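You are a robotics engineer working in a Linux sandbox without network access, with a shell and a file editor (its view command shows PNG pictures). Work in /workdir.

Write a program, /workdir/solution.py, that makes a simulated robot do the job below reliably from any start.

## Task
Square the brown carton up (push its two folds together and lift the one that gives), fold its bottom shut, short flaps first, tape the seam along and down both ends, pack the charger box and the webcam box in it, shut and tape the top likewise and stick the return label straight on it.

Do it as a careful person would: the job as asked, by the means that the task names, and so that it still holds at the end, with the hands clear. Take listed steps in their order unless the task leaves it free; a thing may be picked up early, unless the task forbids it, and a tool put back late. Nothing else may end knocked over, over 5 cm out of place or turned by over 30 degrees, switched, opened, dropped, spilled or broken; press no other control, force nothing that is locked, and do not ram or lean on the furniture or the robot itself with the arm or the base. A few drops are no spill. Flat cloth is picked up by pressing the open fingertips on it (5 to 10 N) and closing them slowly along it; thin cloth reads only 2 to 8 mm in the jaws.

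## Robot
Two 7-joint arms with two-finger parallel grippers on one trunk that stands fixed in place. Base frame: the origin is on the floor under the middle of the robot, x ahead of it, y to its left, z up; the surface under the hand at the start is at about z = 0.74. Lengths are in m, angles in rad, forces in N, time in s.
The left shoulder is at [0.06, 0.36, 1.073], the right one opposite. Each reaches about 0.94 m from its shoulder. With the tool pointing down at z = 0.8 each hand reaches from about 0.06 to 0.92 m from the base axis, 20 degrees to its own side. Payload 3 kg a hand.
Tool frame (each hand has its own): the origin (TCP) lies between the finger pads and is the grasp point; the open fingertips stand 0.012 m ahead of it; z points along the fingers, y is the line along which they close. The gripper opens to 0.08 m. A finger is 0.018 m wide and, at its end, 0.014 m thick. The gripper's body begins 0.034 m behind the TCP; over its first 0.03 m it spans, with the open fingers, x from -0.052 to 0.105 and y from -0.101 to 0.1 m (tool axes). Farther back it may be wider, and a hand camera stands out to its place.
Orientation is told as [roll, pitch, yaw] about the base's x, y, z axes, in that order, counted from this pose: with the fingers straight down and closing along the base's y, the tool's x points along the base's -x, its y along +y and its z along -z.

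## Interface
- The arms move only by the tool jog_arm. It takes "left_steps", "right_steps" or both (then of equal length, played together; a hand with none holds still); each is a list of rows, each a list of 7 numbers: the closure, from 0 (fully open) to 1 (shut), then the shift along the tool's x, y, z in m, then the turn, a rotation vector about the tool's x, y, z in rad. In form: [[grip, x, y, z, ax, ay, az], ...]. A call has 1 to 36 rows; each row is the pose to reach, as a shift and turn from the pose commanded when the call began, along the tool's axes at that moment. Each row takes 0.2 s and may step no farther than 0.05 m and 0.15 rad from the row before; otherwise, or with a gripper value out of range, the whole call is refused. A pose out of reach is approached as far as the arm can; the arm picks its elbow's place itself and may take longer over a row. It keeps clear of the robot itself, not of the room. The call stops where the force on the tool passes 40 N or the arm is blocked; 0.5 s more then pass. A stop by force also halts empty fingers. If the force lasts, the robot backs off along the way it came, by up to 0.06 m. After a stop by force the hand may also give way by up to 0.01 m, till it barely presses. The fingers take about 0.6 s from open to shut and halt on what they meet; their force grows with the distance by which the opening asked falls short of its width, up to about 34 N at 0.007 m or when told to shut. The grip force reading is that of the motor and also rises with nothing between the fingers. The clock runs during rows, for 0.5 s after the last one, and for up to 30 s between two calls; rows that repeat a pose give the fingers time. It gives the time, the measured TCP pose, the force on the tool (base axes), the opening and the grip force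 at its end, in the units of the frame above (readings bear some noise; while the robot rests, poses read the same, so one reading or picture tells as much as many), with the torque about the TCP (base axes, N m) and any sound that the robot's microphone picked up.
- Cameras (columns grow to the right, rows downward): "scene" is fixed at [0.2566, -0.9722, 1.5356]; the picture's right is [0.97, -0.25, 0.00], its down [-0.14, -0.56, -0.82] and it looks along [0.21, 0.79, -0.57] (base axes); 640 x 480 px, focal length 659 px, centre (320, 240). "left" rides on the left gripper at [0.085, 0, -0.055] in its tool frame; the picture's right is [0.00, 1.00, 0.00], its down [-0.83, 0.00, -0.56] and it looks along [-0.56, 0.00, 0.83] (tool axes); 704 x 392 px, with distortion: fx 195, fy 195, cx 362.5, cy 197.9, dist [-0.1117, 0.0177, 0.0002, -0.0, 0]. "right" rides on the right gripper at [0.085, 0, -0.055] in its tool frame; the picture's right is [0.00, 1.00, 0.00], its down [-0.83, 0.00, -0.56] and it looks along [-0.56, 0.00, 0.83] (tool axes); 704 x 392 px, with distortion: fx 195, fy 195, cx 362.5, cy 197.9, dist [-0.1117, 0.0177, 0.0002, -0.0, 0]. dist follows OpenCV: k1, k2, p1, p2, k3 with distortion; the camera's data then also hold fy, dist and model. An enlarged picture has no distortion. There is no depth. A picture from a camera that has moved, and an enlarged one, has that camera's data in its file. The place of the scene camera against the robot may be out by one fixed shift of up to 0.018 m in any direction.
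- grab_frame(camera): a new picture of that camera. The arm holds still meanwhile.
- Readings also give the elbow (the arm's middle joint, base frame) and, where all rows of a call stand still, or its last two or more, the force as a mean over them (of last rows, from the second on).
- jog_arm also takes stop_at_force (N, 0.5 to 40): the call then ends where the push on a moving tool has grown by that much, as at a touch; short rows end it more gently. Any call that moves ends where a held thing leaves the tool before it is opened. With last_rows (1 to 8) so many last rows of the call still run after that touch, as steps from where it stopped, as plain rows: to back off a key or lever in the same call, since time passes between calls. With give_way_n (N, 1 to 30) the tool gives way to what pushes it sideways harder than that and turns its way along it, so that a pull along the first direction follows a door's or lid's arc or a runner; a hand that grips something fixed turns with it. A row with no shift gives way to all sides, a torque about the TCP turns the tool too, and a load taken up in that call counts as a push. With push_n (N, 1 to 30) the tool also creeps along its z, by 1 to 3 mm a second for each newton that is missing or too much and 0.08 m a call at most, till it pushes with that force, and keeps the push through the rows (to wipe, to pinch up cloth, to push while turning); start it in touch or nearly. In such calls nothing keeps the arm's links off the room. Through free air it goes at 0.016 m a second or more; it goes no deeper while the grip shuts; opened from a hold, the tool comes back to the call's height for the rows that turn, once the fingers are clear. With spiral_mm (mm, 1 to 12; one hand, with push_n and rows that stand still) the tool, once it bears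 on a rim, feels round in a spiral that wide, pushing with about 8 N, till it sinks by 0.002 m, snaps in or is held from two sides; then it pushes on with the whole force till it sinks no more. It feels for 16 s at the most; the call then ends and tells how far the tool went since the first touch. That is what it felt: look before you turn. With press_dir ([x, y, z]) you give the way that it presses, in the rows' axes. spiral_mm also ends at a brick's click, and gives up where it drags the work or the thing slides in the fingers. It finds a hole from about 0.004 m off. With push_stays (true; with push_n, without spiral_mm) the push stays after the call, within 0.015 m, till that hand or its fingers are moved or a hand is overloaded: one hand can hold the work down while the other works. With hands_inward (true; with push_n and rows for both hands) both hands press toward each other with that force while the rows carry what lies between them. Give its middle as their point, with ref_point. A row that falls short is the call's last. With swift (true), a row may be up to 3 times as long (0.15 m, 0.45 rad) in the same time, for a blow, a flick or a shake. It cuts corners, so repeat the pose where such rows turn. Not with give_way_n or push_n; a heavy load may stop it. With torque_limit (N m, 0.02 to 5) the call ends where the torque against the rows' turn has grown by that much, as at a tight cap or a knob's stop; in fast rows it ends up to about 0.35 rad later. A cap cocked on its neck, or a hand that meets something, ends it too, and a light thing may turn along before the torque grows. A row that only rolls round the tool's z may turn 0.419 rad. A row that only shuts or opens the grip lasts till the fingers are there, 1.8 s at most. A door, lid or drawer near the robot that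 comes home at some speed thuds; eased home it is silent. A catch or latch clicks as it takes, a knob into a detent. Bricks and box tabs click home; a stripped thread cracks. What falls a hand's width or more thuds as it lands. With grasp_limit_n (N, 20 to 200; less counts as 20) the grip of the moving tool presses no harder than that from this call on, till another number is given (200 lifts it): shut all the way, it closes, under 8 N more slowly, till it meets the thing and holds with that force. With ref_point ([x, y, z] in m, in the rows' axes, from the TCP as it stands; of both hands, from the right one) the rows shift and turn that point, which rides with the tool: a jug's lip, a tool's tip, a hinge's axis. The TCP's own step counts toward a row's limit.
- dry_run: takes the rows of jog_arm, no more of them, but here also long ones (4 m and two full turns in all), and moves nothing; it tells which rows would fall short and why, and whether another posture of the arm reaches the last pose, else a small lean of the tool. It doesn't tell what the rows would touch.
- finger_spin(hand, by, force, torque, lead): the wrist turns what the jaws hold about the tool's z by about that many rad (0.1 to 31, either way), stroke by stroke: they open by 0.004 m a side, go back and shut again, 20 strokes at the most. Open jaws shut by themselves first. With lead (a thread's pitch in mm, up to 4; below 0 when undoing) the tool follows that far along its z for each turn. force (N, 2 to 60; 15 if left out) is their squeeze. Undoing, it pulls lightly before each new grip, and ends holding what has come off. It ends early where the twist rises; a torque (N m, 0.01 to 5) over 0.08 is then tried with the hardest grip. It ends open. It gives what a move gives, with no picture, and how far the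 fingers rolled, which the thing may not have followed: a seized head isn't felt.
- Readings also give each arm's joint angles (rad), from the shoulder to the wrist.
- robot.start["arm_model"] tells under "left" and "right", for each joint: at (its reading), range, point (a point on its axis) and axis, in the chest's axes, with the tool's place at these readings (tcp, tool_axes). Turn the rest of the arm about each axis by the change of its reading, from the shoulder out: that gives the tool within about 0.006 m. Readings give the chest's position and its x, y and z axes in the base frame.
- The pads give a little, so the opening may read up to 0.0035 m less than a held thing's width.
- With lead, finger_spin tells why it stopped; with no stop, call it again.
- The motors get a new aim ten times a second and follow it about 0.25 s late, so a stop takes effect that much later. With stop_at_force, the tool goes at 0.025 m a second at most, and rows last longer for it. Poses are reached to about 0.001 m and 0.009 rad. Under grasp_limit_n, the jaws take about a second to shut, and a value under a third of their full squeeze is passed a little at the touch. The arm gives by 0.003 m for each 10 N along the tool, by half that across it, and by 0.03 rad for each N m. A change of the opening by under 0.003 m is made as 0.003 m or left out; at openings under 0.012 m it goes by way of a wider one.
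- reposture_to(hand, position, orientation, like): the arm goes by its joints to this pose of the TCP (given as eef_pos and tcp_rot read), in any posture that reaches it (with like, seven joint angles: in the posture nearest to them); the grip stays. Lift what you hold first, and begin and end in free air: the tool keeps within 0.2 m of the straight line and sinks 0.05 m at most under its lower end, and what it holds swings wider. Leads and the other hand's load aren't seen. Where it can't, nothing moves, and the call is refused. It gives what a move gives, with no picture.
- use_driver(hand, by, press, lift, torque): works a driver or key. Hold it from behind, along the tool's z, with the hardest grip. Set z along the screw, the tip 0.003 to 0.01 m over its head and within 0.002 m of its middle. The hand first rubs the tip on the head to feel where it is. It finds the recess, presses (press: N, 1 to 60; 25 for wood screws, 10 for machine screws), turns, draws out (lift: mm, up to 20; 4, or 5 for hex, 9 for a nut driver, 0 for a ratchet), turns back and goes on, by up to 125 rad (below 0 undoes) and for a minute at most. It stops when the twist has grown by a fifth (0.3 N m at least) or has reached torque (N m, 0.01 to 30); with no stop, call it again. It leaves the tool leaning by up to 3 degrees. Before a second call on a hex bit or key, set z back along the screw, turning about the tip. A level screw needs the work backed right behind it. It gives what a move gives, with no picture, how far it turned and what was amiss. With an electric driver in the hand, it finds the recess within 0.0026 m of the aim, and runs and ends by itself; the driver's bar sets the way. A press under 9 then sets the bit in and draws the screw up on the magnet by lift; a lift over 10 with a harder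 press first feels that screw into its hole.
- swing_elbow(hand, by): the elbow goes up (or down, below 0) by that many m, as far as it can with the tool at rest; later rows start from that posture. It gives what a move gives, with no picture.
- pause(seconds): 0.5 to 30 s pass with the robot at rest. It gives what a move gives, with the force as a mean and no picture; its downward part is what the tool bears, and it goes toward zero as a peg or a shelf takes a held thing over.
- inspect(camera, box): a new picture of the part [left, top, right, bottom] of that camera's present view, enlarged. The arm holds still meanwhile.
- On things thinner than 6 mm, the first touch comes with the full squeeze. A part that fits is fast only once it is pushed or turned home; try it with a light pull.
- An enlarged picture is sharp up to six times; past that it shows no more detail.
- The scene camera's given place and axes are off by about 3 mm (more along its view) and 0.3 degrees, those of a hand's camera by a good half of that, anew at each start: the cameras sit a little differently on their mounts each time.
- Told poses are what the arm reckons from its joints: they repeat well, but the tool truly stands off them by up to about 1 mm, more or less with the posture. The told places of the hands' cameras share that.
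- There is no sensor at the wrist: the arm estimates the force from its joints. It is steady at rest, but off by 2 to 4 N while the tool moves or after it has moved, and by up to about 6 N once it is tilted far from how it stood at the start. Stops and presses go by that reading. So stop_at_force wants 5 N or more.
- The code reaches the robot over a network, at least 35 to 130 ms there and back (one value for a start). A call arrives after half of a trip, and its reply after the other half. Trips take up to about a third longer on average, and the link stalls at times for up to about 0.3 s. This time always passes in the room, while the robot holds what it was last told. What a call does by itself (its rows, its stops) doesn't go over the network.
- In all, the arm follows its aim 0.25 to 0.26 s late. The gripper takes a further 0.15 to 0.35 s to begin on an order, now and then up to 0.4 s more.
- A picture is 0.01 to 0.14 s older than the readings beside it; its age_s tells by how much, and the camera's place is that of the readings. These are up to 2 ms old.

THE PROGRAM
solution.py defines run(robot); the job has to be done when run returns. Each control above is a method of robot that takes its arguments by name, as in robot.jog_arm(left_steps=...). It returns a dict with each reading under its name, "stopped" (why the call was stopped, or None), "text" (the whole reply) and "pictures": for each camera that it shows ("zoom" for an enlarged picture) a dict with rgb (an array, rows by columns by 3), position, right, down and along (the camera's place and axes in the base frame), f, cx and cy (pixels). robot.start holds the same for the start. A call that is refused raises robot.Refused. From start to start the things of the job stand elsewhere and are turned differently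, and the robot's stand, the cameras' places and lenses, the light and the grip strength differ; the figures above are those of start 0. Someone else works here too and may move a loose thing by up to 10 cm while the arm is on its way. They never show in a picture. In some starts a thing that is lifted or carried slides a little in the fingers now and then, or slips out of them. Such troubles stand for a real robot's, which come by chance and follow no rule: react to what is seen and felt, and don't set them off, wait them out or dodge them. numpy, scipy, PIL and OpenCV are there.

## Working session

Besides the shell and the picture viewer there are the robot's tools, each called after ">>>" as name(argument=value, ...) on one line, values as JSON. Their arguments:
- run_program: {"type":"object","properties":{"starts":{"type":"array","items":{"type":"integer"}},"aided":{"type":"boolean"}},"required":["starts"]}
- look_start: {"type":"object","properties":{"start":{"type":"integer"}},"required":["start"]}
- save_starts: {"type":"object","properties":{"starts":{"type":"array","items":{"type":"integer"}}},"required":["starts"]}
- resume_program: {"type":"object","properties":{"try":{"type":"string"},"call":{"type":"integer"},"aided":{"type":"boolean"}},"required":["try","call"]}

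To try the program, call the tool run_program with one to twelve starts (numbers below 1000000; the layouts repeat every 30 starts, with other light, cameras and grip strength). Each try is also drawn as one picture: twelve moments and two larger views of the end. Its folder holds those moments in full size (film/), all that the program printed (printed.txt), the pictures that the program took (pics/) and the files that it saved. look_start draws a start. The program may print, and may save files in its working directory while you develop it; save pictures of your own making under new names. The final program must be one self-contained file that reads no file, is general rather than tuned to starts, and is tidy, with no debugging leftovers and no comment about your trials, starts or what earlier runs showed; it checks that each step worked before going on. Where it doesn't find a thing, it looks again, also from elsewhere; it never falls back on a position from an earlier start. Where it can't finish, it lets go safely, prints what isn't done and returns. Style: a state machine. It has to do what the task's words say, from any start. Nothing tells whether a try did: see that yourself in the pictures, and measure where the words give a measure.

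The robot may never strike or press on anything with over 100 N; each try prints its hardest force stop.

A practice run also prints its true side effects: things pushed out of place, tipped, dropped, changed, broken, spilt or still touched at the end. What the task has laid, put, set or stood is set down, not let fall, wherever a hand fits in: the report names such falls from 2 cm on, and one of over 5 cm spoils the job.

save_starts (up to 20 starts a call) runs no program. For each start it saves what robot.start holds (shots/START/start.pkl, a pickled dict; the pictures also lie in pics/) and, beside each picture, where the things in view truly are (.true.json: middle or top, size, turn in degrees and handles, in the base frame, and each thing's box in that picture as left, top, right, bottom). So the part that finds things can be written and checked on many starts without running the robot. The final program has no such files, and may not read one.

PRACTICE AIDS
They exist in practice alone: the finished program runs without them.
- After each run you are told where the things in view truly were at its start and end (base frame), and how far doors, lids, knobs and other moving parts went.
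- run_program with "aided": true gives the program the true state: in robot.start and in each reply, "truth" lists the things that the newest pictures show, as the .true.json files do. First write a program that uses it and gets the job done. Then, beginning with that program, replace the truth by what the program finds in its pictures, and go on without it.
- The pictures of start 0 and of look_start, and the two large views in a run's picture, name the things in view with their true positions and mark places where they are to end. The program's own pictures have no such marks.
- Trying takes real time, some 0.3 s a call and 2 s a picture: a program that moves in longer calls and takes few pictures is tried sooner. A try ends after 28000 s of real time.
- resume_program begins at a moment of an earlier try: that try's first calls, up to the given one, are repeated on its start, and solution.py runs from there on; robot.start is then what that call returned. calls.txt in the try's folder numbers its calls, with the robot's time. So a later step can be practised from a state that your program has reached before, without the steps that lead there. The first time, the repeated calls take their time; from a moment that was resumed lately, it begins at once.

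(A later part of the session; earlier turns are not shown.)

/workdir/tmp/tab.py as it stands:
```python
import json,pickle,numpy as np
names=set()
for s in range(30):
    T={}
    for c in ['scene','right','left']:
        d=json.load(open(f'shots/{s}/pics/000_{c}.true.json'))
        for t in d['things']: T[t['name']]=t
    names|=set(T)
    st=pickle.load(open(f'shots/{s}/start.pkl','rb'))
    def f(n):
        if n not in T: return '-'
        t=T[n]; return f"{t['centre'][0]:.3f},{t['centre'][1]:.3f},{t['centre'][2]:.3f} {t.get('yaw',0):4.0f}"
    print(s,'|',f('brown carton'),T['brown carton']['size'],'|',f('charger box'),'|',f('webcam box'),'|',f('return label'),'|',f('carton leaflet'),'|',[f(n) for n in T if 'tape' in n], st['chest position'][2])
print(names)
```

```bash
cd /workdir; sed -i "s/T\['brown carton'\]\['size'\],/f('brown carton back wall'),/" tmp/tab.py; python3 tmp/tab.py; python3 -c "
import json
for s in [2,3,4]:
  for c in ['scene','right','left']:
    d=json.load(open(f'/workdir/shots/{s}/pics/000_{c}.true.json'))
    for t in d['things']:
        if 'tape' in t['name'] or 'inside' in t['name']: print(s,c,t)
"
```

```text
0 | 0.497,-0.039,0.742  -69 0.551,-0.179,0.751    0 | 0.450,0.172,0.758   96 | 0.603,0.149,0.760   50 | 0.718,0.171,0.815  -94 | 0.809,-0.130,0.882  -90 | [] 1.073
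1 | 0.513,-0.146,0.742  -92 0.506,-0.295,0.751    0 | 0.387,0.052,0.758 -104 | 0.574,0.069,0.760   10 | 0.700,0.082,0.815 -101 | 0.746,-0.245,0.882  -90 | [] 1.073
2 | 0.420,-0.155,0.742  -90 0.420,-0.305,0.751    0 | 0.318,0.068,0.758   16 | 0.474,0.054,0.760  136 | 0.600,0.085,0.815  -90 | 0.709,-0.230,0.882  -90 | ['0.454,-0.526,0.769    2'] 1.0729
3 | 0.512,-0.016,0.742 -101 0.483,-0.163,0.751    0 | 0.372,0.227,0.758  146 | 0.534,0.265,0.760  -33 | 0.650,0.235,0.815  -90 | 0.759,-0.080,0.882  -90 | ['0.504,-0.376,0.769    2'] 1.073
4 | 0.464,-0.105,0.742  -95 0.452,-0.254,0.751    0 | 0.355,0.106,0.758   99 | 0.509,0.124,0.760 -123 | 0.625,0.132,0.815  -86 | 0.709,-0.182,0.882  -91 | ['0.451,-0.440,0.769    7'] 1.073
5 | - 0.409,-0.292,0.751    0 | 0.340,0.059,0.758   79 | 0.477,0.070,0.760 -173 | 0.615,0.084,0.815 -108 | 0.705,-0.298,0.882  -88 | ['0.447,-0.479,0.769    0'] 1.0729
6 | 0.538,-0.118,0.742  -93 0.531,-0.268,0.751    0 | 0.360,0.057,0.758   71 | 0.482,0.083,0.760   21 | 0.626,0.073,0.815  -85 | 0.757,-0.227,0.882  -89 | [] 1.0729
7 | 0.487,-0.026,0.742  -85 0.501,-0.175,0.751    0 | 0.439,0.179,0.758 -161 | 0.620,0.210,0.760  -49 | 0.761,0.224,0.815  -83 | 0.808,-0.081,0.882  -91 | ['0.542,-0.355,0.769   -8'] 1.073
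8 | 0.538,-0.112,0.742  -91 0.536,-0.262,0.751    0 | 0.374,0.100,0.758   99 | 0.565,0.116,0.760 -100 | 0.706,0.113,0.815  -91 | 0.759,-0.180,0.882  -90 | ['0.515,-0.477,0.769    4'] 1.0729
9 | 0.444,-0.065,0.742  -96 0.428,-0.214,0.751    0 | 0.355,0.162,0.758 -101 | 0.478,0.191,0.760   60 | 0.600,0.185,0.815  -90 | 0.709,-0.130,0.882  -90 | ['0.454,-0.426,0.769    2'] 1.0731
10 | 0.454,-0.135,0.742  -72 0.500,-0.278,0.751    0 | 0.441,0.142,0.758   81 | 0.592,0.109,0.760 -170 | 0.718,0.126,0.815  -87 | 0.788,-0.181,0.882  -90 | ['0.587,-0.483,0.769    4'] 1.0729
11 | 0.472,-0.116,0.742  -95 0.459,-0.266,0.751    0 | 0.351,0.086,0.758   42 | 0.512,0.091,0.760  -94 | 0.613,0.107,0.815  -89 | 0.705,-0.186,0.882  -89 | ['0.440,-0.466,0.769    3'] 1.0729
12 | 0.508,-0.163,0.742  -97 0.489,-0.312,0.751    0 | 0.385,0.124,0.758 -172 | 0.436,0.017,0.760  145 | 0.560,0.076,0.815  -78 | 0.759,-0.285,0.882  -90 | [] 1.0729
13 | 0.470,-0.155,0.742  -90 0.470,-0.305,0.751    0 | 0.399,0.029,0.758  169 | 0.556,0.016,0.760  -90 | 0.650,0.085,0.815  -90 | 0.759,-0.230,0.882  -90 | ['0.504,-0.526,0.769    2'] 1.073
14 | 0.454,-0.070,0.742  -73 0.499,-0.213,0.751    0 | 0.374,0.113,0.758 -171 | 0.563,0.158,0.760   96 | 0.689,0.165,0.815  -84 | 0.759,-0.172,0.882  -89 | ['0.496,-0.427,0.769   -2'] 1.0731
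15 | 0.443,-0.135,0.742  -89 0.445,-0.285,0.751    0 | 0.368,0.136,0.758   49 | 0.488,0.077,0.760   91 | 0.562,0.140,0.815  -90 | 0.705,-0.155,0.882  -92 | [] 1.0731
16 | 0.470,-0.055,0.742  -90 0.470,-0.205,0.751    0 | 0.385,0.165,0.758  -86 | 0.491,0.202,0.760  108 | 0.650,0.185,0.815  -90 | 0.759,-0.130,0.882  -90 | [] 1.0733
17 | 0.385,-0.066,0.742  -89 0.388,-0.216,0.751    0 | 0.392,0.166,0.758  -79 | 0.482,0.139,0.760   79 | 0.624,0.162,0.815  -78 | 0.710,-0.134,0.882  -91 | ['0.430,-0.410,0.769    4'] 1.073
18 | 0.420,-0.055,0.742  -90 0.420,-0.205,0.751    0 | 0.329,0.205,0.758  -96 | 0.437,0.236,0.760 -172 | 0.600,0.185,0.815  -90 | 0.709,-0.130,0.882  -90 | [] 1.073
19 | 0.425,0.009,0.742 -100 0.399,-0.139,0.751    0 | 0.313,0.210,0.758  -83 | 0.439,0.198,0.760  129 | 0.591,0.210,0.815  -83 | 0.697,-0.084,0.882  -89 | [] 1.0731
20 | 0.388,-0.088,0.742  -79 0.417,-0.235,0.751    0 | 0.370,0.134,0.758   10 | 0.526,0.147,0.760 -106 | 0.664,0.119,0.815  -80 | 0.709,-0.180,0.882  -90 | ['0.453,-0.462,0.769   -9'] 1.073
21 | 0.526,-0.121,0.742 -108 0.480,-0.264,0.751    0 | 0.474,0.130,0.758   64 | 0.606,0.099,0.760  172 | 0.747,0.120,0.815  -82 | 0.811,-0.187,0.882  -91 | ['0.539,-0.466,0.769   -2'] 1.073
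22 | 0.457,-0.124,0.742  -84 0.472,-0.273,0.751    0 | 0.402,0.109,0.758   91 | 0.529,0.135,0.760  156 | 0.646,0.116,0.815  -94 | 0.759,-0.180,0.882  -90 | [] 1.0729
23 | 0.633,-0.055,0.742 -135 0.526,-0.161,0.751    0 | 0.730,0.165,0.758 -140 | 0.804,0.096,0.760  131 | 0.849,-0.008,0.815 -140 | 0.798,-0.346,0.882 -135 | ['0.409,-0.362,0.769  -39'] 1.0731
24 | 0.420,-0.053,0.742 -101 0.392,-0.200,0.751    0 | 0.324,0.163,0.758  -86 | 0.540,0.144,0.760  -39 | 0.647,0.185,0.815  -86 | 0.710,-0.119,0.882  -91 | ['0.450,-0.408,0.769   -9'] 1.0729
25 | 0.370,-0.183,0.742  -82 0.390,-0.331,0.751    0 | 0.311,0.069,0.758  120 | 0.489,0.053,0.760  167 | 0.649,0.082,0.815  -91 | 0.675,-0.225,0.882  -95 | ['0.466,-0.536,0.769    0'] 1.0729
26 | 0.470,-0.155,0.742  -90 0.470,-0.305,0.751    0 | 0.487,0.017,0.758 -157 | 0.512,0.112,0.760    0 | 0.650,0.085,0.815  -90 | 0.759,-0.230,0.882  -90 | ['0.504,-0.526,0.769    2'] 1.073
27 | 0.449,-0.045,0.742  -67 0.509,-0.183,0.751    0 | 0.340,0.186,0.758   86 | 0.436,0.153,0.760  -80 | 0.664,0.172,0.815  -76 | 0.762,-0.139,0.882  -90 | ['0.495,-0.383,0.769   13'] 1.0732
28 | 0.424,-0.115,0.742  -89 0.427,-0.265,0.751    0 | 0.321,0.091,0.758 -172 | 0.450,0.134,0.760  104 | 0.580,0.119,0.815  -99 | 0.709,-0.180,0.882  -90 | ['0.442,-0.478,0.769   -2'] 1.073
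29 | 0.420,-0.105,0.742  -90 0.420,-0.255,0.751    0 | 0.335,0.115,0.758  -86 | 0.468,0.131,0.760  -57 | 0.600,0.135,0.815  -90 | 0.709,-0.180,0.882  -90 | [] 1.0731
{'brown carton front bottom flap', 'webcam box', 'label feeder', 'brown carton right bottom flap', 'brown carton right top flap', 'brown carton right wall', 'brown carton', 'brown carton back wall', 'carton leaflet', 'return label', 'brown carton back bottom flap', 'red tape gun', 'brown carton front top flap', 'brown carton left bottom flap', 'charger box', 'brown carton left top flap', 'brown carton back top flap', 'brown carton inside', 'brown carton left wall'}
2 scene {'name': 'brown carton inside', 'top': [0.375, -0.155, 0.818], 'size': [0.208, 0.138], 'yaw': -90.0}
2 scene {'name': 'red tape gun', 'centre': [0.454, -0.526, 0.769], 'size': [0.307, 0.125, 0.058], 'yaw': 2.0, 'tilt': 0, 'foot_top_z': [0.74, 0.798], 'handles': [[0.361, -0.546, 0.769]], 'box': [462, 392, 640, 480]}
2 right {'name': 'brown carton inside', 'top': [0.375, -0.155, 0.818], 'size': [0.208, 0.138], 'yaw': -90.0}
2 right {'name': 'red tape gun', 'centre': [0.454, -0.526, 0.769], 'size': [0.307, 0.125, 0.058], 'yaw': 2.0, 'tilt': 0, 'foot_top_z': [0.74, 0.798], 'handles': [[0.361, -0.546, 0.769]], 'box': [153, -1, 289, 214]}
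2 left {'name': 'brown carton inside', 'top': [0.375, -0.155, 0.818], 'size': [0.208, 0.138], 'yaw': -90.0}
2 left {'name': 'red tape gun', 'centre': [0.454, -0.526, 0.769], 'size': [0.307, 0.125, 0.058], 'yaw': 2.0, 'tilt': 0, 'foot_top_z': [0.74, 0.798], 'handles': [[0.361, -0.546, 0.769]], 'box': [-916, -406, -129, 82]}
3 scene {'name': 'brown carton inside', 'top': [0.469, -0.007, 0.818], 'size': [0.208, 0.138], 'yaw': -101.0}
3 scene {'name': 'red tape gun', 'centre': [0.504, -0.376, 0.769], 'size': [0.307, 0.125, 0.058], 'yaw': 2.0, 'tilt': 0, 'foot_top_z': [0.74, 0.798], 'handles': [[0.411, -0.397, 0.769]], 'box': [442, 361, 616, 480]}
3 right {'name': 'brown carton inside', 'top': [0.469, -0.007, 0.818], 'size': [0.208, 0.138], 'yaw': -101.0}
3 right {'name': 'red tape gun', 'centre': [0.504, -0.376, 0.769], 'size': [0.307, 0.125, 0.058], 'yaw': 2.0, 'tilt': 0, 'foot_top_z': [0.74, 0.798], 'handles': [[0.411, -0.397, 0.769]], 'box': [156, -87, 286, 128]}
3 left {'name': 'brown carton inside', 'top': [0.469, -0.007, 0.818], 'size': [0.208, 0.138], 'yaw': -101.0}
3 left {'name': 'red tape gun', 'centre': [0.504, -0.376, 0.769], 'size': [0.307, 0.125, 0.058], 'yaw': 2.0, 'tilt': 0, 'foot_top_z': [0.74, 0.798], 'handles': [[0.411, -0.397, 0.769]], 'box': [-631, -5, 42, 269]}
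4 scene {'name': 'brown carton inside', 'top': [0.42, -0.101, 0.818], 'size': [0.208, 0.138], 'yaw': -95.0}
4 scene {'name': 'red tape gun', 'centre': [0.451, -0.44, 0.769], 'size': [0.307, 0.125, 0.058], 'yaw': 7.0, 'tilt': 0, 'foot_top_z': [0.74, 0.798], 'handles': [[0.36, -0.468, 0.769]], 'box': [416, 136, 518, 192]}
4 right {'name': 'brown carton inside', 'top': [0.42, -0.101, 0.818], 'size': [0.208, 0.138], 'yaw': -95.0}
4 right {'name': 'red tape gun', 'centre': [0.451, -0.44, 0.769], 'size': [0.307, 0.125, 0.058], 'yaw': 7.0, 'tilt': 0, 'foot_top_z': [0.74, 0.798], 'handles': [[0.36, -0.468, 0.769]], 'box': [134, -20, 297, 223]}
4 left {'name': 'brown carton inside', 'top': [0.42, -0.101, 0.818], 'size': [0.208, 0.138], 'yaw': -95.0}
4 left {'name': 'red tape gun', 'centre': [0.451, -0.44, 0.769], 'size': [0.307, 0.125, 0.058], 'yaw': 7.0, 'tilt': 0, 'foot_top_z': [0.74, 0.798], 'handles': [[0.36, -0.468, 0.769]], 'box': [-1070, -596, 102, 156]}
```

View /workdir/tmp/m12.png

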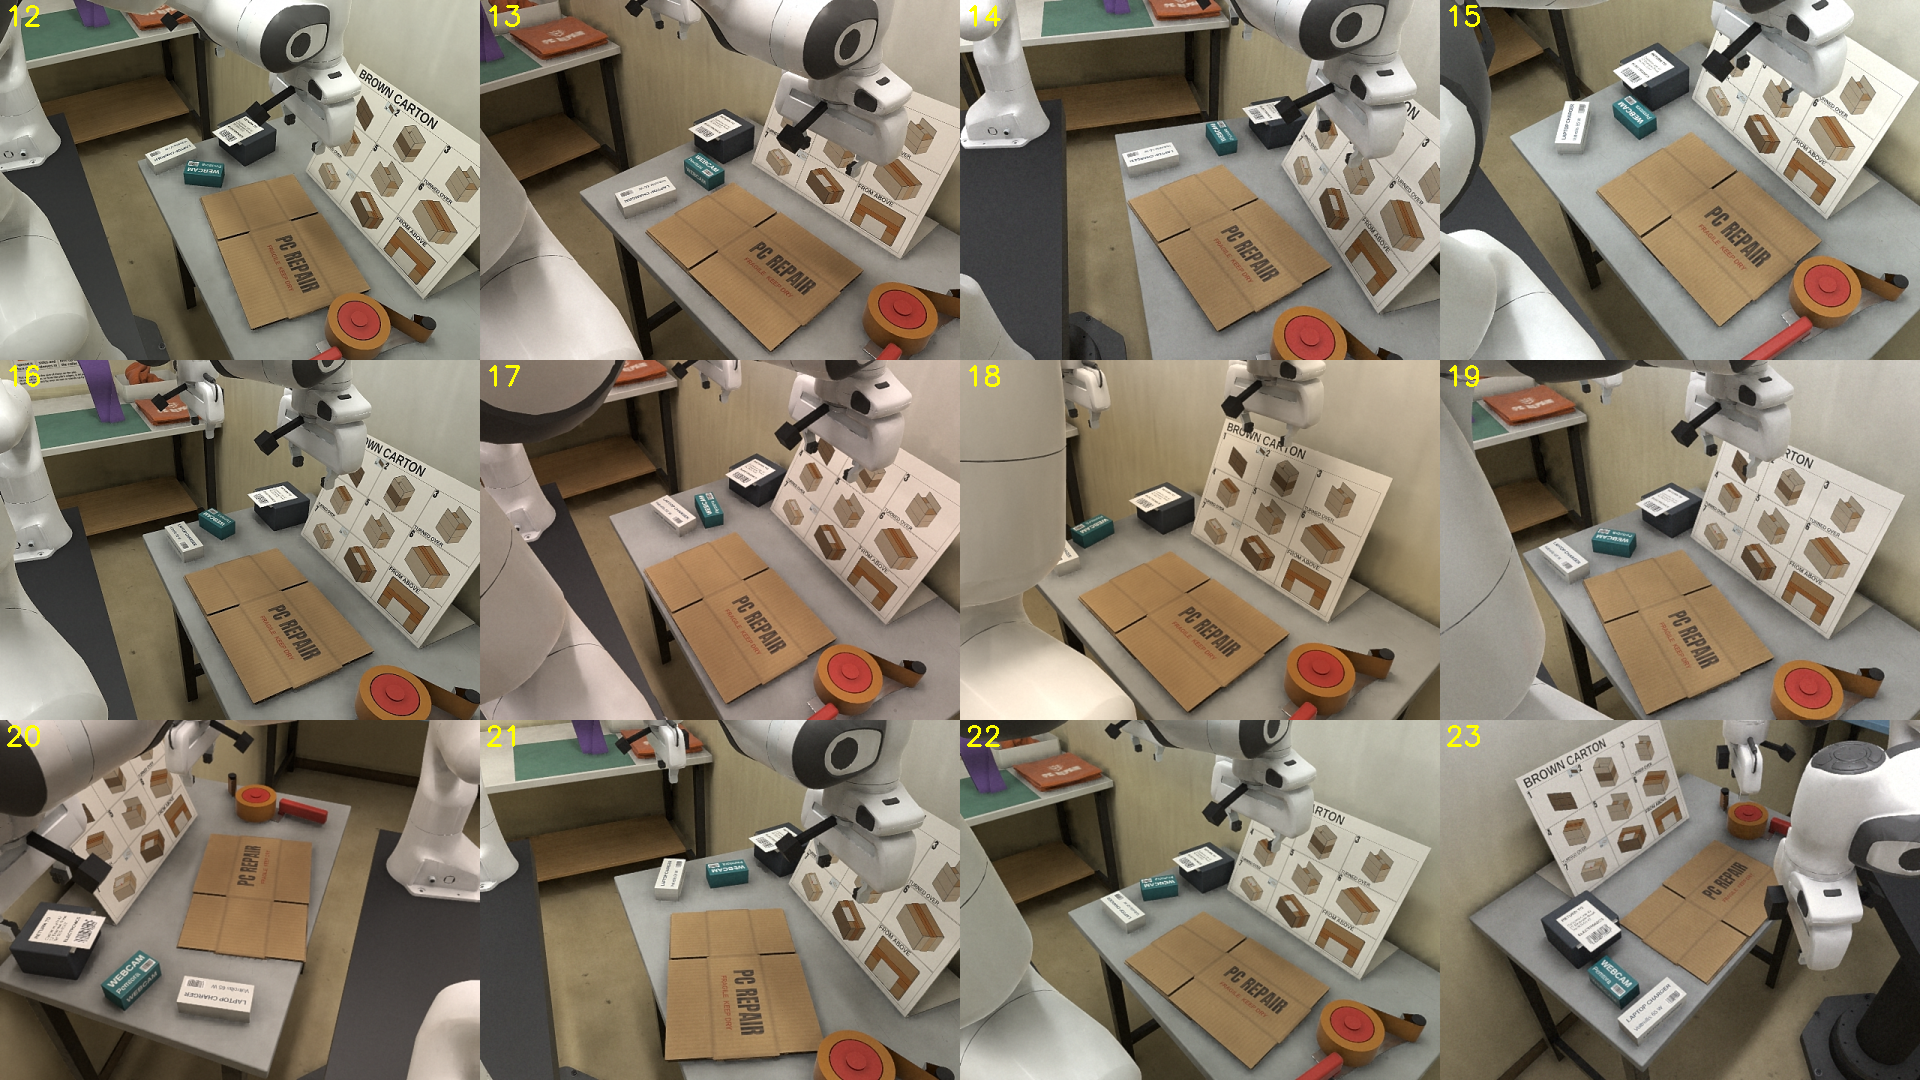

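```bash
mkdir -p /workdir/dev; cd /workdir/dev; cat > base.py <<'E'
import math
import numpy as np
import cv2
from scipy.spatial.transform import Rotation as Rot, Slerp

DOWN = np.diag([-1.0, 1.0, -1.0])
def unit(v):
    v = np.asarray(v, float); return v / np.linalg.norm(v)
def rot(axis, deg):
    return Rot.from_rotvec(unit(axis) * math.radians(deg)).as_matrix()
def frame(z, x=None, y=None):
    z = unit(z)
    if x is not None:
        x = unit(np.asarray(x, float) - np.dot(x, z) * z); y = np.cross(z, x)
    else:
        y = unit(np.asarray(y, float) - np.dot(y, z) * z); x = np.cross(y, z)
    return np.column_stack([x, y, z])
X, Y, Z = np.eye(3)
def V(*a): return np.array(a, float)

class Rig:
    def __init__(s, robot):
        s.r = robot; s.last = robot.start; s.cmd = {}; s.grip = {}
        s.n = 0
        for h in ('left', 'right'):
            s.cmd[h] = s.pose(h); s.grip[h] = float(np.clip(1 - s.last[h + '_width'] / 0.08, 0, 1))
    def pose(s, h):
        return np.array(s.last[h + '_eef_pos']), Rot.from_euler('xyz', s.last[h + '_tcp_rot']).as_matrix() @ DOWN
    def force(s, h): return np.array(s.last[h + '_wrist_force'])
    def take(s, rep):
        s.last = {**s.last, **rep}; s.n += 1; return rep
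    def rows(s, h, pts):
        p0, R0 = s.cmd[h]
        return [[float(g)] + list(map(float, R0.T @ (p - p0))) + list(map(float, Rot.from_matrix(R0.T @ R).as_rotvec())) for p, R, g in pts]
    def play(s, tracks, **kw):
        n = len(next(iter(tracks.values()))); i = 0; rep = None
        while i < n:
            m = min(36, n - i)
            # keep turns under pi in a call
            for h, t in tracks.items():
                for k in range(m):
                    if Rot.from_matrix(s.cmd[h][1].T @ t[i + k][1]).magnitude() > 2.8: m = max(k, 1); break
            rep = s.take(s.r.jog_arm(**{h + '_steps': s.rows(h, t[i:i + m]) for h, t in tracks.items()}, **kw))
            for h, t in tracks.items():
                p, R, g = t[i + m - 1]; s.cmd[h] = (p, R); s.grip[h] = g
                pm, Rm = s.pose(h)
                if rep['stopped'] or np.linalg.norm(pm - p) > 0.015 or 'push_n' in kw or 'give_way_n' in kw: s.cmd[h] = (pm, Rm)
            if rep['stopped']:
                print('STOPPED', s.n, rep['stopped']); break
            i += m
        return rep
    def move(s, step=0.045, turn=0.14, hold=0, **kw):
        """left=/right= list of waypoints (p,R,g), None keeps"""
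        ways = {h: kw.pop(h) for h in ('left', 'right') if h in kw}
        ways = {h: ([w] if isinstance(w, tuple) else w) for h, w in ways.items()}
        cur = {h: (*s.cmd[h], s.grip[h]) for h in ways}; tr = {h: [] for h in ways}
        for k in range(max(len(w) for w in ways.values())):
            nxt = {}; n = 1
            for h, w in ways.items():
                t = tuple(w[min(k, len(w) - 1)]) + (None,) * 3
                nxt[h] = tuple(cur[h][j] if t[j] is None else t[j] for j in range(3))
                n = max(n, math.ceil(np.linalg.norm(nxt[h][0] - cur[h][0]) / step - 1e-6), math.ceil(Rot.from_matrix(cur[h][1].T @ nxt[h][1]).magnitude() / turn - 1e-6))
            for h in ways:
                (p0, R0, g0), (p1, R1, g1) = cur[h], nxt[h]
                rv = Rot.from_matrix(R0.T @ R1).as_rotvec()
                for j in range(1, n + 1):
                    tr[h].append((p0 + (np.array(p1) - p0) * j / n, R0 @ Rot.from_rotvec(rv * j / n).as_matrix(), g1))
            cur = {h: (np.array(v[0], float), v[1], v[2]) for h, v in nxt.items()}
        for h in tr: tr[h] += [tr[h][-1]] * hold
        return s.play(tr, **kw)
    def show(s, tag=''):
        L = s.last
        print(f'[{s.n}] {tag} t={L["clock"]}', *[f'\n   {h[0]}: p={L[h+"_eef_pos"]} r={L[h+"_tcp_rot"]} F={L[h+"_wrist_force"]} T={L[h+"_wrist_torque"]} w={L[h+"_width"]} g={L[h+"_grip_force"]} q={L[h+"_joint angles"]}' for h in ('left', 'right')])
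    def snap(s, cam, name=None, box=None):
        rep = s.take(s.r.grab_frame(camera=cam) if box is None else s.r.inspect(camera=cam, box=list(box)))
        pic = rep['pictures'][cam if box is None else 'zoom']
        if name: cv2.imwrite(name + '.png', pic['rgb'][:, :, ::-1])
        return pic
def truth(rep):
    t = rep.get('truth')
    return t
E
cat > e1.py <<'E'
def run(robot):
    g = Rig(robot)
    print(robot.start.keys()); print(robot.start.get('truth'))
    # leaflet from the right hand
    rep = g.move(right=(V(0.56,-0.13,1.0), rot(Y,-25)@DOWN))
    print(rep['text']); print(rep.keys(), rep['pictures'].keys())
    g.snap('right','leaf_full')
    g.snap('right','leaf_zoom',[250,60,480,300])
    print(g.last['text'])
    g.move(right=(V(0.5,-0.42,0.95), DOWN))
    g.snap('right','gun_top')
    g.move(right=(V(0.45,-0.42,0.95), rot(Y,34)@DOWN))
    g.snap('right','gun_top2')
    g.snap('right','gun_top2z',[260,60,470,340])
    g.move(left=(V(0.56,0.18,0.9), DOWN))
    g.snap('left','label')
    g.snap('left','labelz',[250,120,470,330])
    g.show()
E
cat base.py e1.py > ../solution.py
```

```text
(no output)
```

>>> run_program(starts=[16], aided=true)

```text
start 16: the program ran to its end; ended at 7 s after 11 calls; force stops 0; side effects: none; picture: runs/003_start16/film.png
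truly, at the start (base frame, m): brown carton middle [0.47, -0.055, 0.742], turned -90.0 degrees; charger box middle [0.385, 0.165, 0.758], turned -86.0 degrees; brown carton inside top [0.425, -0.055, 0.818], turned -90.0 degrees; webcam box middle [0.491, 0.202, 0.76], turned 108.0 degrees; return label middle [0.65, 0.185, 0.815], turned -90.0 degrees; carton leaflet middle [0.759, -0.13, 0.882], turned -90.0 degrees; brown carton back top flap middle [0.559, -0.205, 0.751], turned to 0.0 degrees (shut 90.0, open 0.0); brown carton front top flap middle [0.559, -0.055, 0.742], turned to 0.0 degrees (shut 90.0, open 0.0); brown carton back wall middle [0.47, -0.205, 0.751], turned to 178.0 degrees (shut 90.0, open 0.0); brown carton left top flap middle [0.555, -0.02, 0.748], turned to 0.0 degrees (shut 90.0, open 0.0); label feeder middle [0.676, 0.185, 0.777], turned -90.0 degrees; brown carton right top flap middle [0.555, -0.24, 0.744], turned to -0.0 degrees (shut 90.0, open 0.0); brown carton left wall middle [0.47, -0.02, 0.748], turned to 2.0 degrees (shut 90.0, open 0.0); brown carton right wall middle [0.47, -0.24, 0.744], turned to 2.0 degrees (shut 90.0, open 0.0); brown carton back bottom flap middle [0.381, -0.205, 0.751], turned to 0.0 degrees (shut 90.0, open 0.0); brown carton front bottom flap middle [0.381, -0.055, 0.742], turned to 0.0 degrees (shut 90.0, open 0.0)
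truly, at the end (base frame, m): brown carton middle [0.47, -0.055, 0.742], turned -90.0 degrees; charger box middle [0.385, 0.165, 0.758], turned -86.0 degrees; brown carton inside top [0.425, -0.055, 0.818], turned -90.0 degrees; webcam box middle [0.491, 0.202, 0.76], turned 108.0 degrees; return label middle [0.65, 0.185, 0.815], turned -90.0 degrees; label feeder middle [0.676, 0.185, 0.777], turned -90.0 degrees; red tape gun middle [0.504, -0.426, 0.769], turned 2.0 degrees; brown carton left top flap middle [0.555, -0.02, 0.748], turned to 0.0 degrees (shut 90.0, open 0.0); brown carton left wall middle [0.47, -0.02, 0.748], turned to 2.0 degrees (shut 90.0, open 0.0); brown carton right wall middle [0.47, -0.24, 0.744], turned to 2.0 degrees (shut 90.0, open 0.0); brown carton right bottom flap middle [0.385, -0.24, 0.744], turned to -0.0 degrees (shut 90.0, open 0.0); brown carton front top flap middle [0.559, -0.055, 0.742], turned to 0.0 degrees (shut 90.0, open 0.0); brown carton right top flap middle [0.555, -0.24, 0.744], turned to -0.0 degrees (shut 90.0, open 0.0); brown carton back wall middle [0.47, -0.205, 0.751], turned to 178.0 degrees (shut 90.0, open 0.0); brown carton back bottom flap middle [0.381, -0.205, 0.751], turned to 0.0 degrees (shut 90.0, open 0.0); brown carton left bottom flap middle [0.385, -0.02, 0.748], turned to 0.0 degrees (shut 90.0, open 0.0)
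truly, parts that move: brown carton back top flap turns from 90 (shut) to 0 (open) degrees: 0 at the start, 0 to 0 on the way, 0 at the end; brown carton front top flap turns from 90 (shut) to 0 (open) degrees: 0 at the start, 0 to 0 on the way, 0 at the end; brown carton back wall turns from 90 (shut) to 0 (open) degrees: 178 at the start, 178 to 178 on the way, 178 at the end; brown carton left top flap turns from 90 (shut) to 0 (open) degrees: 0 at the start, 0 to 0 on the way, 0 at the end; brown carton right top flap turns from 90 (shut) to 0 (open) degrees: -0 at the start, -0 to -0 on the way, -0 at the end; brown carton left wall turns from 90 (shut) to 0 (open) degrees: 2 at the start, 2 to 2 on the way, 2 at the end; brown carton right wall turns from 90 (shut) to 0 (open) degrees: 2 at the start, 2 to 2 on the way, 2 at the end; brown carton back bottom flap turns from 90 (shut) to 0 (open) degrees: 0 at the start, 0 to 0 on the way, 0 at the end
ot': [0.517, -0.24, 0.744], 'now': -0.0, 'shut_open': [90.0, 0.0]}, {'name': 'brown carton left wall', 'centre': [0.47, -0.02, 0.748], 'moves': 'turns', 'axis': [-1.0, 0.0, 0.0], 'pivot': [0.47, -0.095, 0.749], 'now': 2.0, 'shut_open': [90.0, 0.0]}, {'name': 'brown carton right wall', 'centre': [0.47, -0.24, 0.744], 'moves': 'turns', 'axis': [-1.0, 0.0, 0.0], 'pivot': [0.47, -0.165, 0.743], 'now': 2.0, 'shut_open': [90.0, 0.0]}, {'name': 'brown carton back bottom flap', 'centre': [0.381, -0.205, 0.751], 'handles': [[0.351, -0.24, 0.751]], 'moves': 'turns', 'axis': [0.0, -1.0, 0.0], 'pivot': [0.419, -0.205, 0.751], 'now': 0.0, 'shut_open': [90.0, 0.0]}, {'name': 'brown carton front bottom flap', 'centre': [0.381, -0.055, 0.742], 'handles': [[0.351, -0.019, 0.742]], 'moves': 'turns', 'axis': [0.0, 1.0, 0.0], 'pivot': [0.419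, -0.055, 0.742], 'now': 0.0, 'shut_open': [90.0, 0.0]}]
clock: 1.4
left_eef_pos: [0.4719, 0.2231, 1.0281]
left_tcp_rot: [-0.002, -0.002, 0.0]
left_wrist_force: [0.9, 0.1, -0.7]
left_wrist_torque: [-0.03, 0.19, -0.03]
left_width: 0.08
left_grip_force: 0.1
left_joint angles: [0.183, -0.291, 0.134, 2.503, 0.049, 0.927, 0.283]
left_elbow: [0.0459, 0.3508, 1.3989]
right_eef_pos: [0.5603, -0.1296, 1.0002]
right_tcp_rot: [0.0, -0.435, 0.0]
right_wrist_force: [0.0, -0.7, 0.9]
right_wrist_torque: [0.1, 0.12, 0.09]
right_width: 0.08
right_grip_force: 0.1
right_joint angles: [0.349, -0.021, 0.079, 2.421, -0.482, 0.384, 0.845]
right_elbow: [0.1292, -0.3278, 1.3911]
right joints allow a turn about the tool's z of: [1.222, -4.363]
chest position: [0.0001, 0.0002, 1.0733]
chest axes: [[1.0, 0.0, 0.0], [0.0, 1.0, 0.0], [0.0, 0.0, 1.0]]
dict_keys(['stopped', 'text', 'clock', 'left_eef_pos', 'left_tcp_rot', 'left_wrist_force', 'left_wrist_torque', 'left_width', 'left_grip_force', 'left_joint angles', 'left_elbow', 'right_eef_pos', 'right_tcp_rot', 'right_wrist_force', 'right_wrist_torque', 'right_width', 'right_grip_force', 'right_joint angles', 'right_elbow', "right joints allow a turn about the tool's z of", 'chest position', 'chest axes', 'truth', 'pictures']) dict_keys([])
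1.48 times; it has an f, cx and cy of its own
[11]  t=6.8 
   l: p=[0.5602, 0.1794, 0.9] r=[0.002, 0.002, 0.0] F=[0.8, -0.3, -1.2] T=[0.11, 0.18, -0.12] w=0.08 g=0.0 q=[0.188, 0.216, 0.155, 2.283, -0.056, 0.648, 0.386] 
   r: p=[0.4498, -0.4201, 0.9508] r=[-0.003, 0.591, 0.0] F=[0.6, 2.1, -0.5] T=[-0.18, 0.05, 0.06] w=0.08 g=0.1 q=[0.155, 0.073, -0.278, 2.279, -0.056, 1.379, -0.101]
```

```bash
cd /workdir; ls -R runs/003_start16; cat runs/003_start16/calls.txt; ls
```

```text
runs/003_start16:
calls.txt
film
film.png
gun_top.png
gun_top2.png
gun_top2z.png
label.png
labelz.png
leaf_full.png
leaf_zoom.png
pics
printed.txt
solution.py

runs/003_start16/film:
00_0s.png
01_0s.png
02_0s.png
03_5s.png
04_5s.png
05_5s.png
06_5s.png
07_5s.png
08_5s.png
09_7s.png
10_7s.png
11_7s.png

runs/003_start16/pics:
000_left.json
000_left.png
000_right.json
000_right.png
000_scene.json
000_scene.png
002_right.json
002_right.png
003_zoom.json
003_zoom.png
005_right.json
005_right.png
008_right.json
008_right.png
009_zoom.json
009_zoom.png
011_left.json
011_left.png
012_zoom.json
012_zoom.png
1 1.4 s jog_arm
2 1.5 s grab_frame
3 1.6 s inspect
4 3.6 s jog_arm
5 3.7 s grab_frame
6 5.3 s jog_arm
7 5.3 s grab_frame
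8 5.4 s inspect
9 6.8 s jog_arm
10 6.9 s grab_frame
11 7.0 s inspect
dev
pics
runs
shots
solution.py
start0
tmp
```

View /workdir/runs/003_start16/leaf_zoom.png

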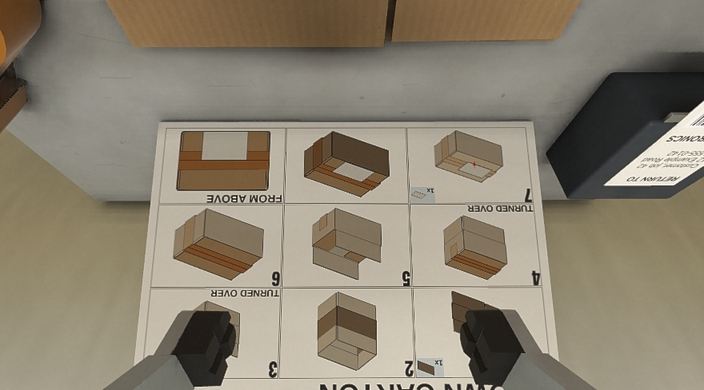

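View /workdir/runs/003_start16/leaf_full.png

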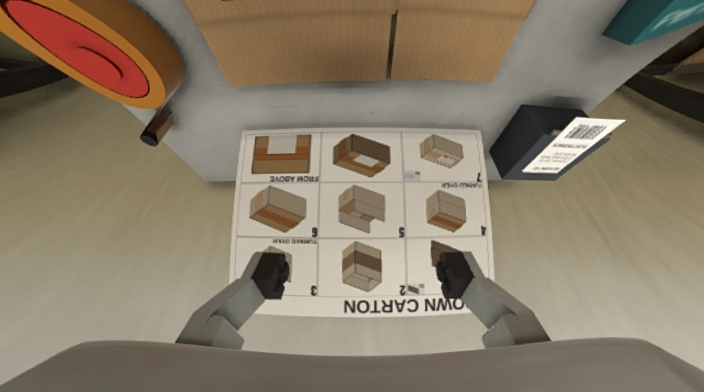

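View /workdir/runs/003_start16/gun_top2z.png

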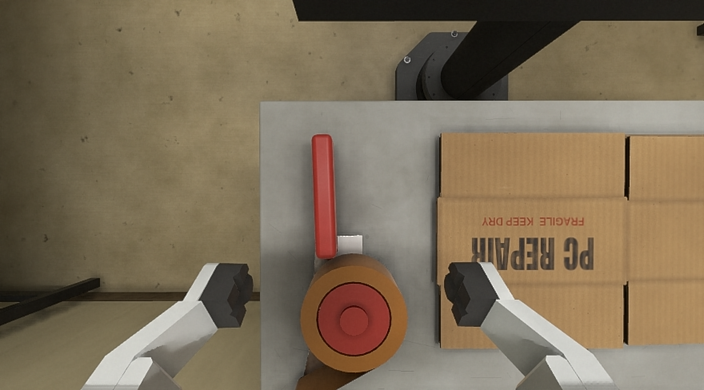

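View /workdir/runs/003_start16/labelz.png

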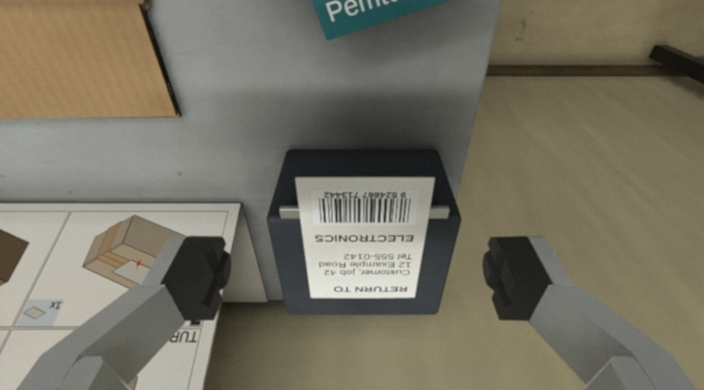

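```bash
cd /workdir/dev; cat > e1.py <<'E'
def run(robot):
    g = Rig(robot)
    rep = g.move(right=(V(0.60,-0.13,0.93), rot(Y,-25)@DOWN))
    g.snap('right','leaf_full')
    g.snap('right','l1',[200,100,360,190])
    g.snap('right','l2',[360,100,520,190])
    g.move(right=(V(0.62,-0.13,1.03), rot(Y,-25)@DOWN))
    g.snap('right','leaf_full2')
    g.move(right=(V(0.66,-0.13,1.09), rot(Y,-15)@DOWN))
    g.snap('right','leaf_full3')
    g.snap('right','l3',[200,70,520,250])
    g.move(right=[(V(0.55,-0.42,1.05), DOWN),(V(0.62,-0.42,0.88), rot(Y,34)@DOWN)])
    g.snap('right','gun1')
    g.snap('right','gun1z',[230,110,490,260])
    g.move(right=[(V(0.60,-0.52,0.85), rot(Z,90)@DOWN)])
    g.snap('right','gun2')
    g.snap('right','gun2z',[200,110,520,290])
    g.move(right=[(V(0.60,-0.42,0.93), rot(Z,0)@DOWN),(V(0.60,-0.36,0.85), rot(Z,-70)@DOWN)])
    g.snap('right','gun3')
    g.snap('right','gun3z',[200,110,520,290])
    g.show()
E
cat base.py e1.py > ../solution.py
```

```text
(no output)
```

>>> run_program(starts=[16])

```text
start 16: the program ran to its end; ended at 18 s after 18 calls; force stops 0; side effects: none; picture: runs/004_start16/film.png
truly, at the start (base frame, m): brown carton middle [0.47, -0.055, 0.742], turned -90.0 degrees; charger box middle [0.385, 0.165, 0.758], turned -86.0 degrees; brown carton inside top [0.425, -0.055, 0.818], turned -90.0 degrees; webcam box middle [0.491, 0.202, 0.76], turned 108.0 degrees; return label middle [0.65, 0.185, 0.815], turned -90.0 degrees; carton leaflet middle [0.759, -0.13, 0.882], turned -90.0 degrees; brown carton back top flap middle [0.559, -0.205, 0.751], turned to 0.0 degrees (shut 90.0, open 0.0); brown carton front top flap middle [0.559, -0.055, 0.742], turned to 0.0 degrees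 (shut 90.0, open 0.0); brown carton back wall middle [0.47, -0.205, 0.751], turned to 178.0 degrees (shut 90.0, open 0.0); brown carton left top flap middle [0.555, -0.02, 0.748], turned to 0.0 degrees (shut 90.0, open 0.0); label feeder middle [0.676, 0.185, 0.777], turned -90.0 degrees; brown carton right top flap middle [0.555, -0.24, 0.744], turned to -0.0 degrees (shut 90.0, open 0.0); brown carton left wall middle [0.47, -0.02, 0.748], turned to 2.0 degrees (shut 90.0, open 0.0); brown carton right wall middle [0.47, -0.24, 0.744], turned to 2.0 degrees (shut 90.0, open 0.0); brown carton back bottom flap middle [0.381, -0.205, 0.751], turned to 0.0 degrees (shut 90.0, open 0.0); brown carton front bottom flap middle [0.381, -0.055, 0.742], turned to 0.0 degrees (shut 90.0, open 0.0)
truly, at the end (base frame, m): brown carton middle [0.47, -0.055, 0.742], turned -90.0 degrees; charger box middle [0.385, 0.165, 0.758], turned -86.0 degrees; brown carton inside top [0.425, -0.055, 0.818], turned -90.0 degrees; webcam box middle [0.491, 0.202, 0.76], turned 108.0 degrees; return label middle [0.65, 0.185, 0.815], turned -90.0 degrees; red tape gun middle [0.504, -0.426, 0.769], turned 2.0 degrees; brown carton right top flap middle [0.555, -0.24, 0.744], turned to -0.0 degrees (shut 90.0, open 0.0); brown carton back top flap middle [0.559, -0.205, 0.751], turned to 0.0 degrees (shut 90.0, open 0.0); brown carton right wall middle [0.47, -0.24, 0.744], turned to 2.0 degrees (shut 90.0, open 0.0); brown carton back wall middle [0.47, -0.205, 0.751], turned to 178.0 degrees (shut 90.0, open 0.0); brown carton right bottom flap middle [0.385, -0.24, 0.744], turned to -0.0 degrees (shut 90.0, open 0.0); carton leaflet middle [0.759, -0.13, 0.882], turned -90.0 degrees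; brown carton back bottom flap middle [0.381, -0.205, 0.751], turned to 0.0 degrees (shut 90.0, open 0.0); brown carton front top flap middle [0.559, -0.055, 0.742], turned to 0.0 degrees (shut 90.0, open 0.0); label feeder middle [0.676, 0.185, 0.777], turned -90.0 degrees; brown carton left top flap middle [0.555, -0.02, 0.748], turned to 0.0 degrees (shut 90.0, open 0.0)
truly, parts that move: brown carton back top flap turns from 90 (shut) to 0 (open) degrees: 0 at the start, 0 to 0 on the way, 0 at the end; brown carton front top flap turns from 90 (shut) to 0 (open) degrees: 0 at the start, 0 to 0 on the way, 0 at the end; brown carton back wall turns from 90 (shut) to 0 (open) degrees: 178 at the start, 178 to 178 on the way, 178 at the end; brown carton left top flap turns from 90 (shut) to 0 (open) degrees: 0 at the start, 0 to 0 on the way, 0 at the end; brown carton right top flap turns from 90 (shut) to 0 (open) degrees: -0 at the start, -0 to -0 on the way, -0 at the end; brown carton left wall turns from 90 (shut) to 0 (open) degrees: 2 at the start, 2 to 2 on the way, 2 at the end; brown carton right wall turns from 90 (shut) to 0 (open) degrees: 2 at the start, 2 to 2 on the way, 2 at the end; brown carton back bottom flap turns from 90 (shut) to 0 (open) degrees: 0 at the start, 0 to 0 on the way, 0 at the end
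[18]  t=18.0 
   l: p=[0.472, 0.2232, 1.0281] r=[-0.002, -0.002, 0.0] F=[0.7, -1.7, -0.3] T=[0.24, 0.09, -0.01] w=0.08 g=0.1 q=[0.183, -0.291, 0.134, 2.503, 0.049, 0.927, 0.283] 
   r: p=[0.6002, -0.3604, 0.8498] r=[-0.002, 0.0, -1.223] F=[-0.2, 1.0, -0.2] T=[-0.08, -0.01, -0.06] w=0.08 g=0.2 q=[0.229, 0.351, -0.22, 2.257, 0.141, 0.548, 1.124]
```

```bash
cd /workdir; cat > dev/mont.py <<'E'
import sys,cv2,numpy as np
# usage: mont.py out cols scale files...   (suffix @r rotates by 180)
out=sys.argv[1]; cols=int(sys.argv[2]); sc=float(sys.argv[3]); ims=[]
for f in sys.argv[4:]:
    r=f.endswith('@r'); f=f[:-2] if r else f
    im=cv2.imread(f)
    if r: im=im[::-1,::-1].copy()
    im=cv2.resize(im,None,fx=sc,fy=sc,interpolation=cv2.INTER_AREA if sc<1 else cv2.INTER_CUBIC)
    cv2.putText(im,f.split('/')[-1][:-4],(4,16),0,0.55,(0,255,255),2)
    ims.append(im)
H=max(i.shape[0] for i in ims); W=max(i.shape[1] for i in ims)
rows=(len(ims)+cols-1)//cols
M=np.zeros((rows*H,cols*W,3),np.uint8)
for k,i in enumerate(ims): M[k//cols*H:k//cols*H+i.shape[0],k%cols*W:k%cols*W+i.shape[1]]=i
cv2.imwrite(out,M)
E
R=runs/004_start16; python3 dev/mont.py tmp/a.png 1 1.6 $R/l3.png@r $R/l2.png@r $R/l1.png@r; python3 dev/mont.py tmp/b.png 1 1.5 $R/gun1z.png $R/gun2z.png@r $R/gun3z.png@r
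```

```text
(no output)
```

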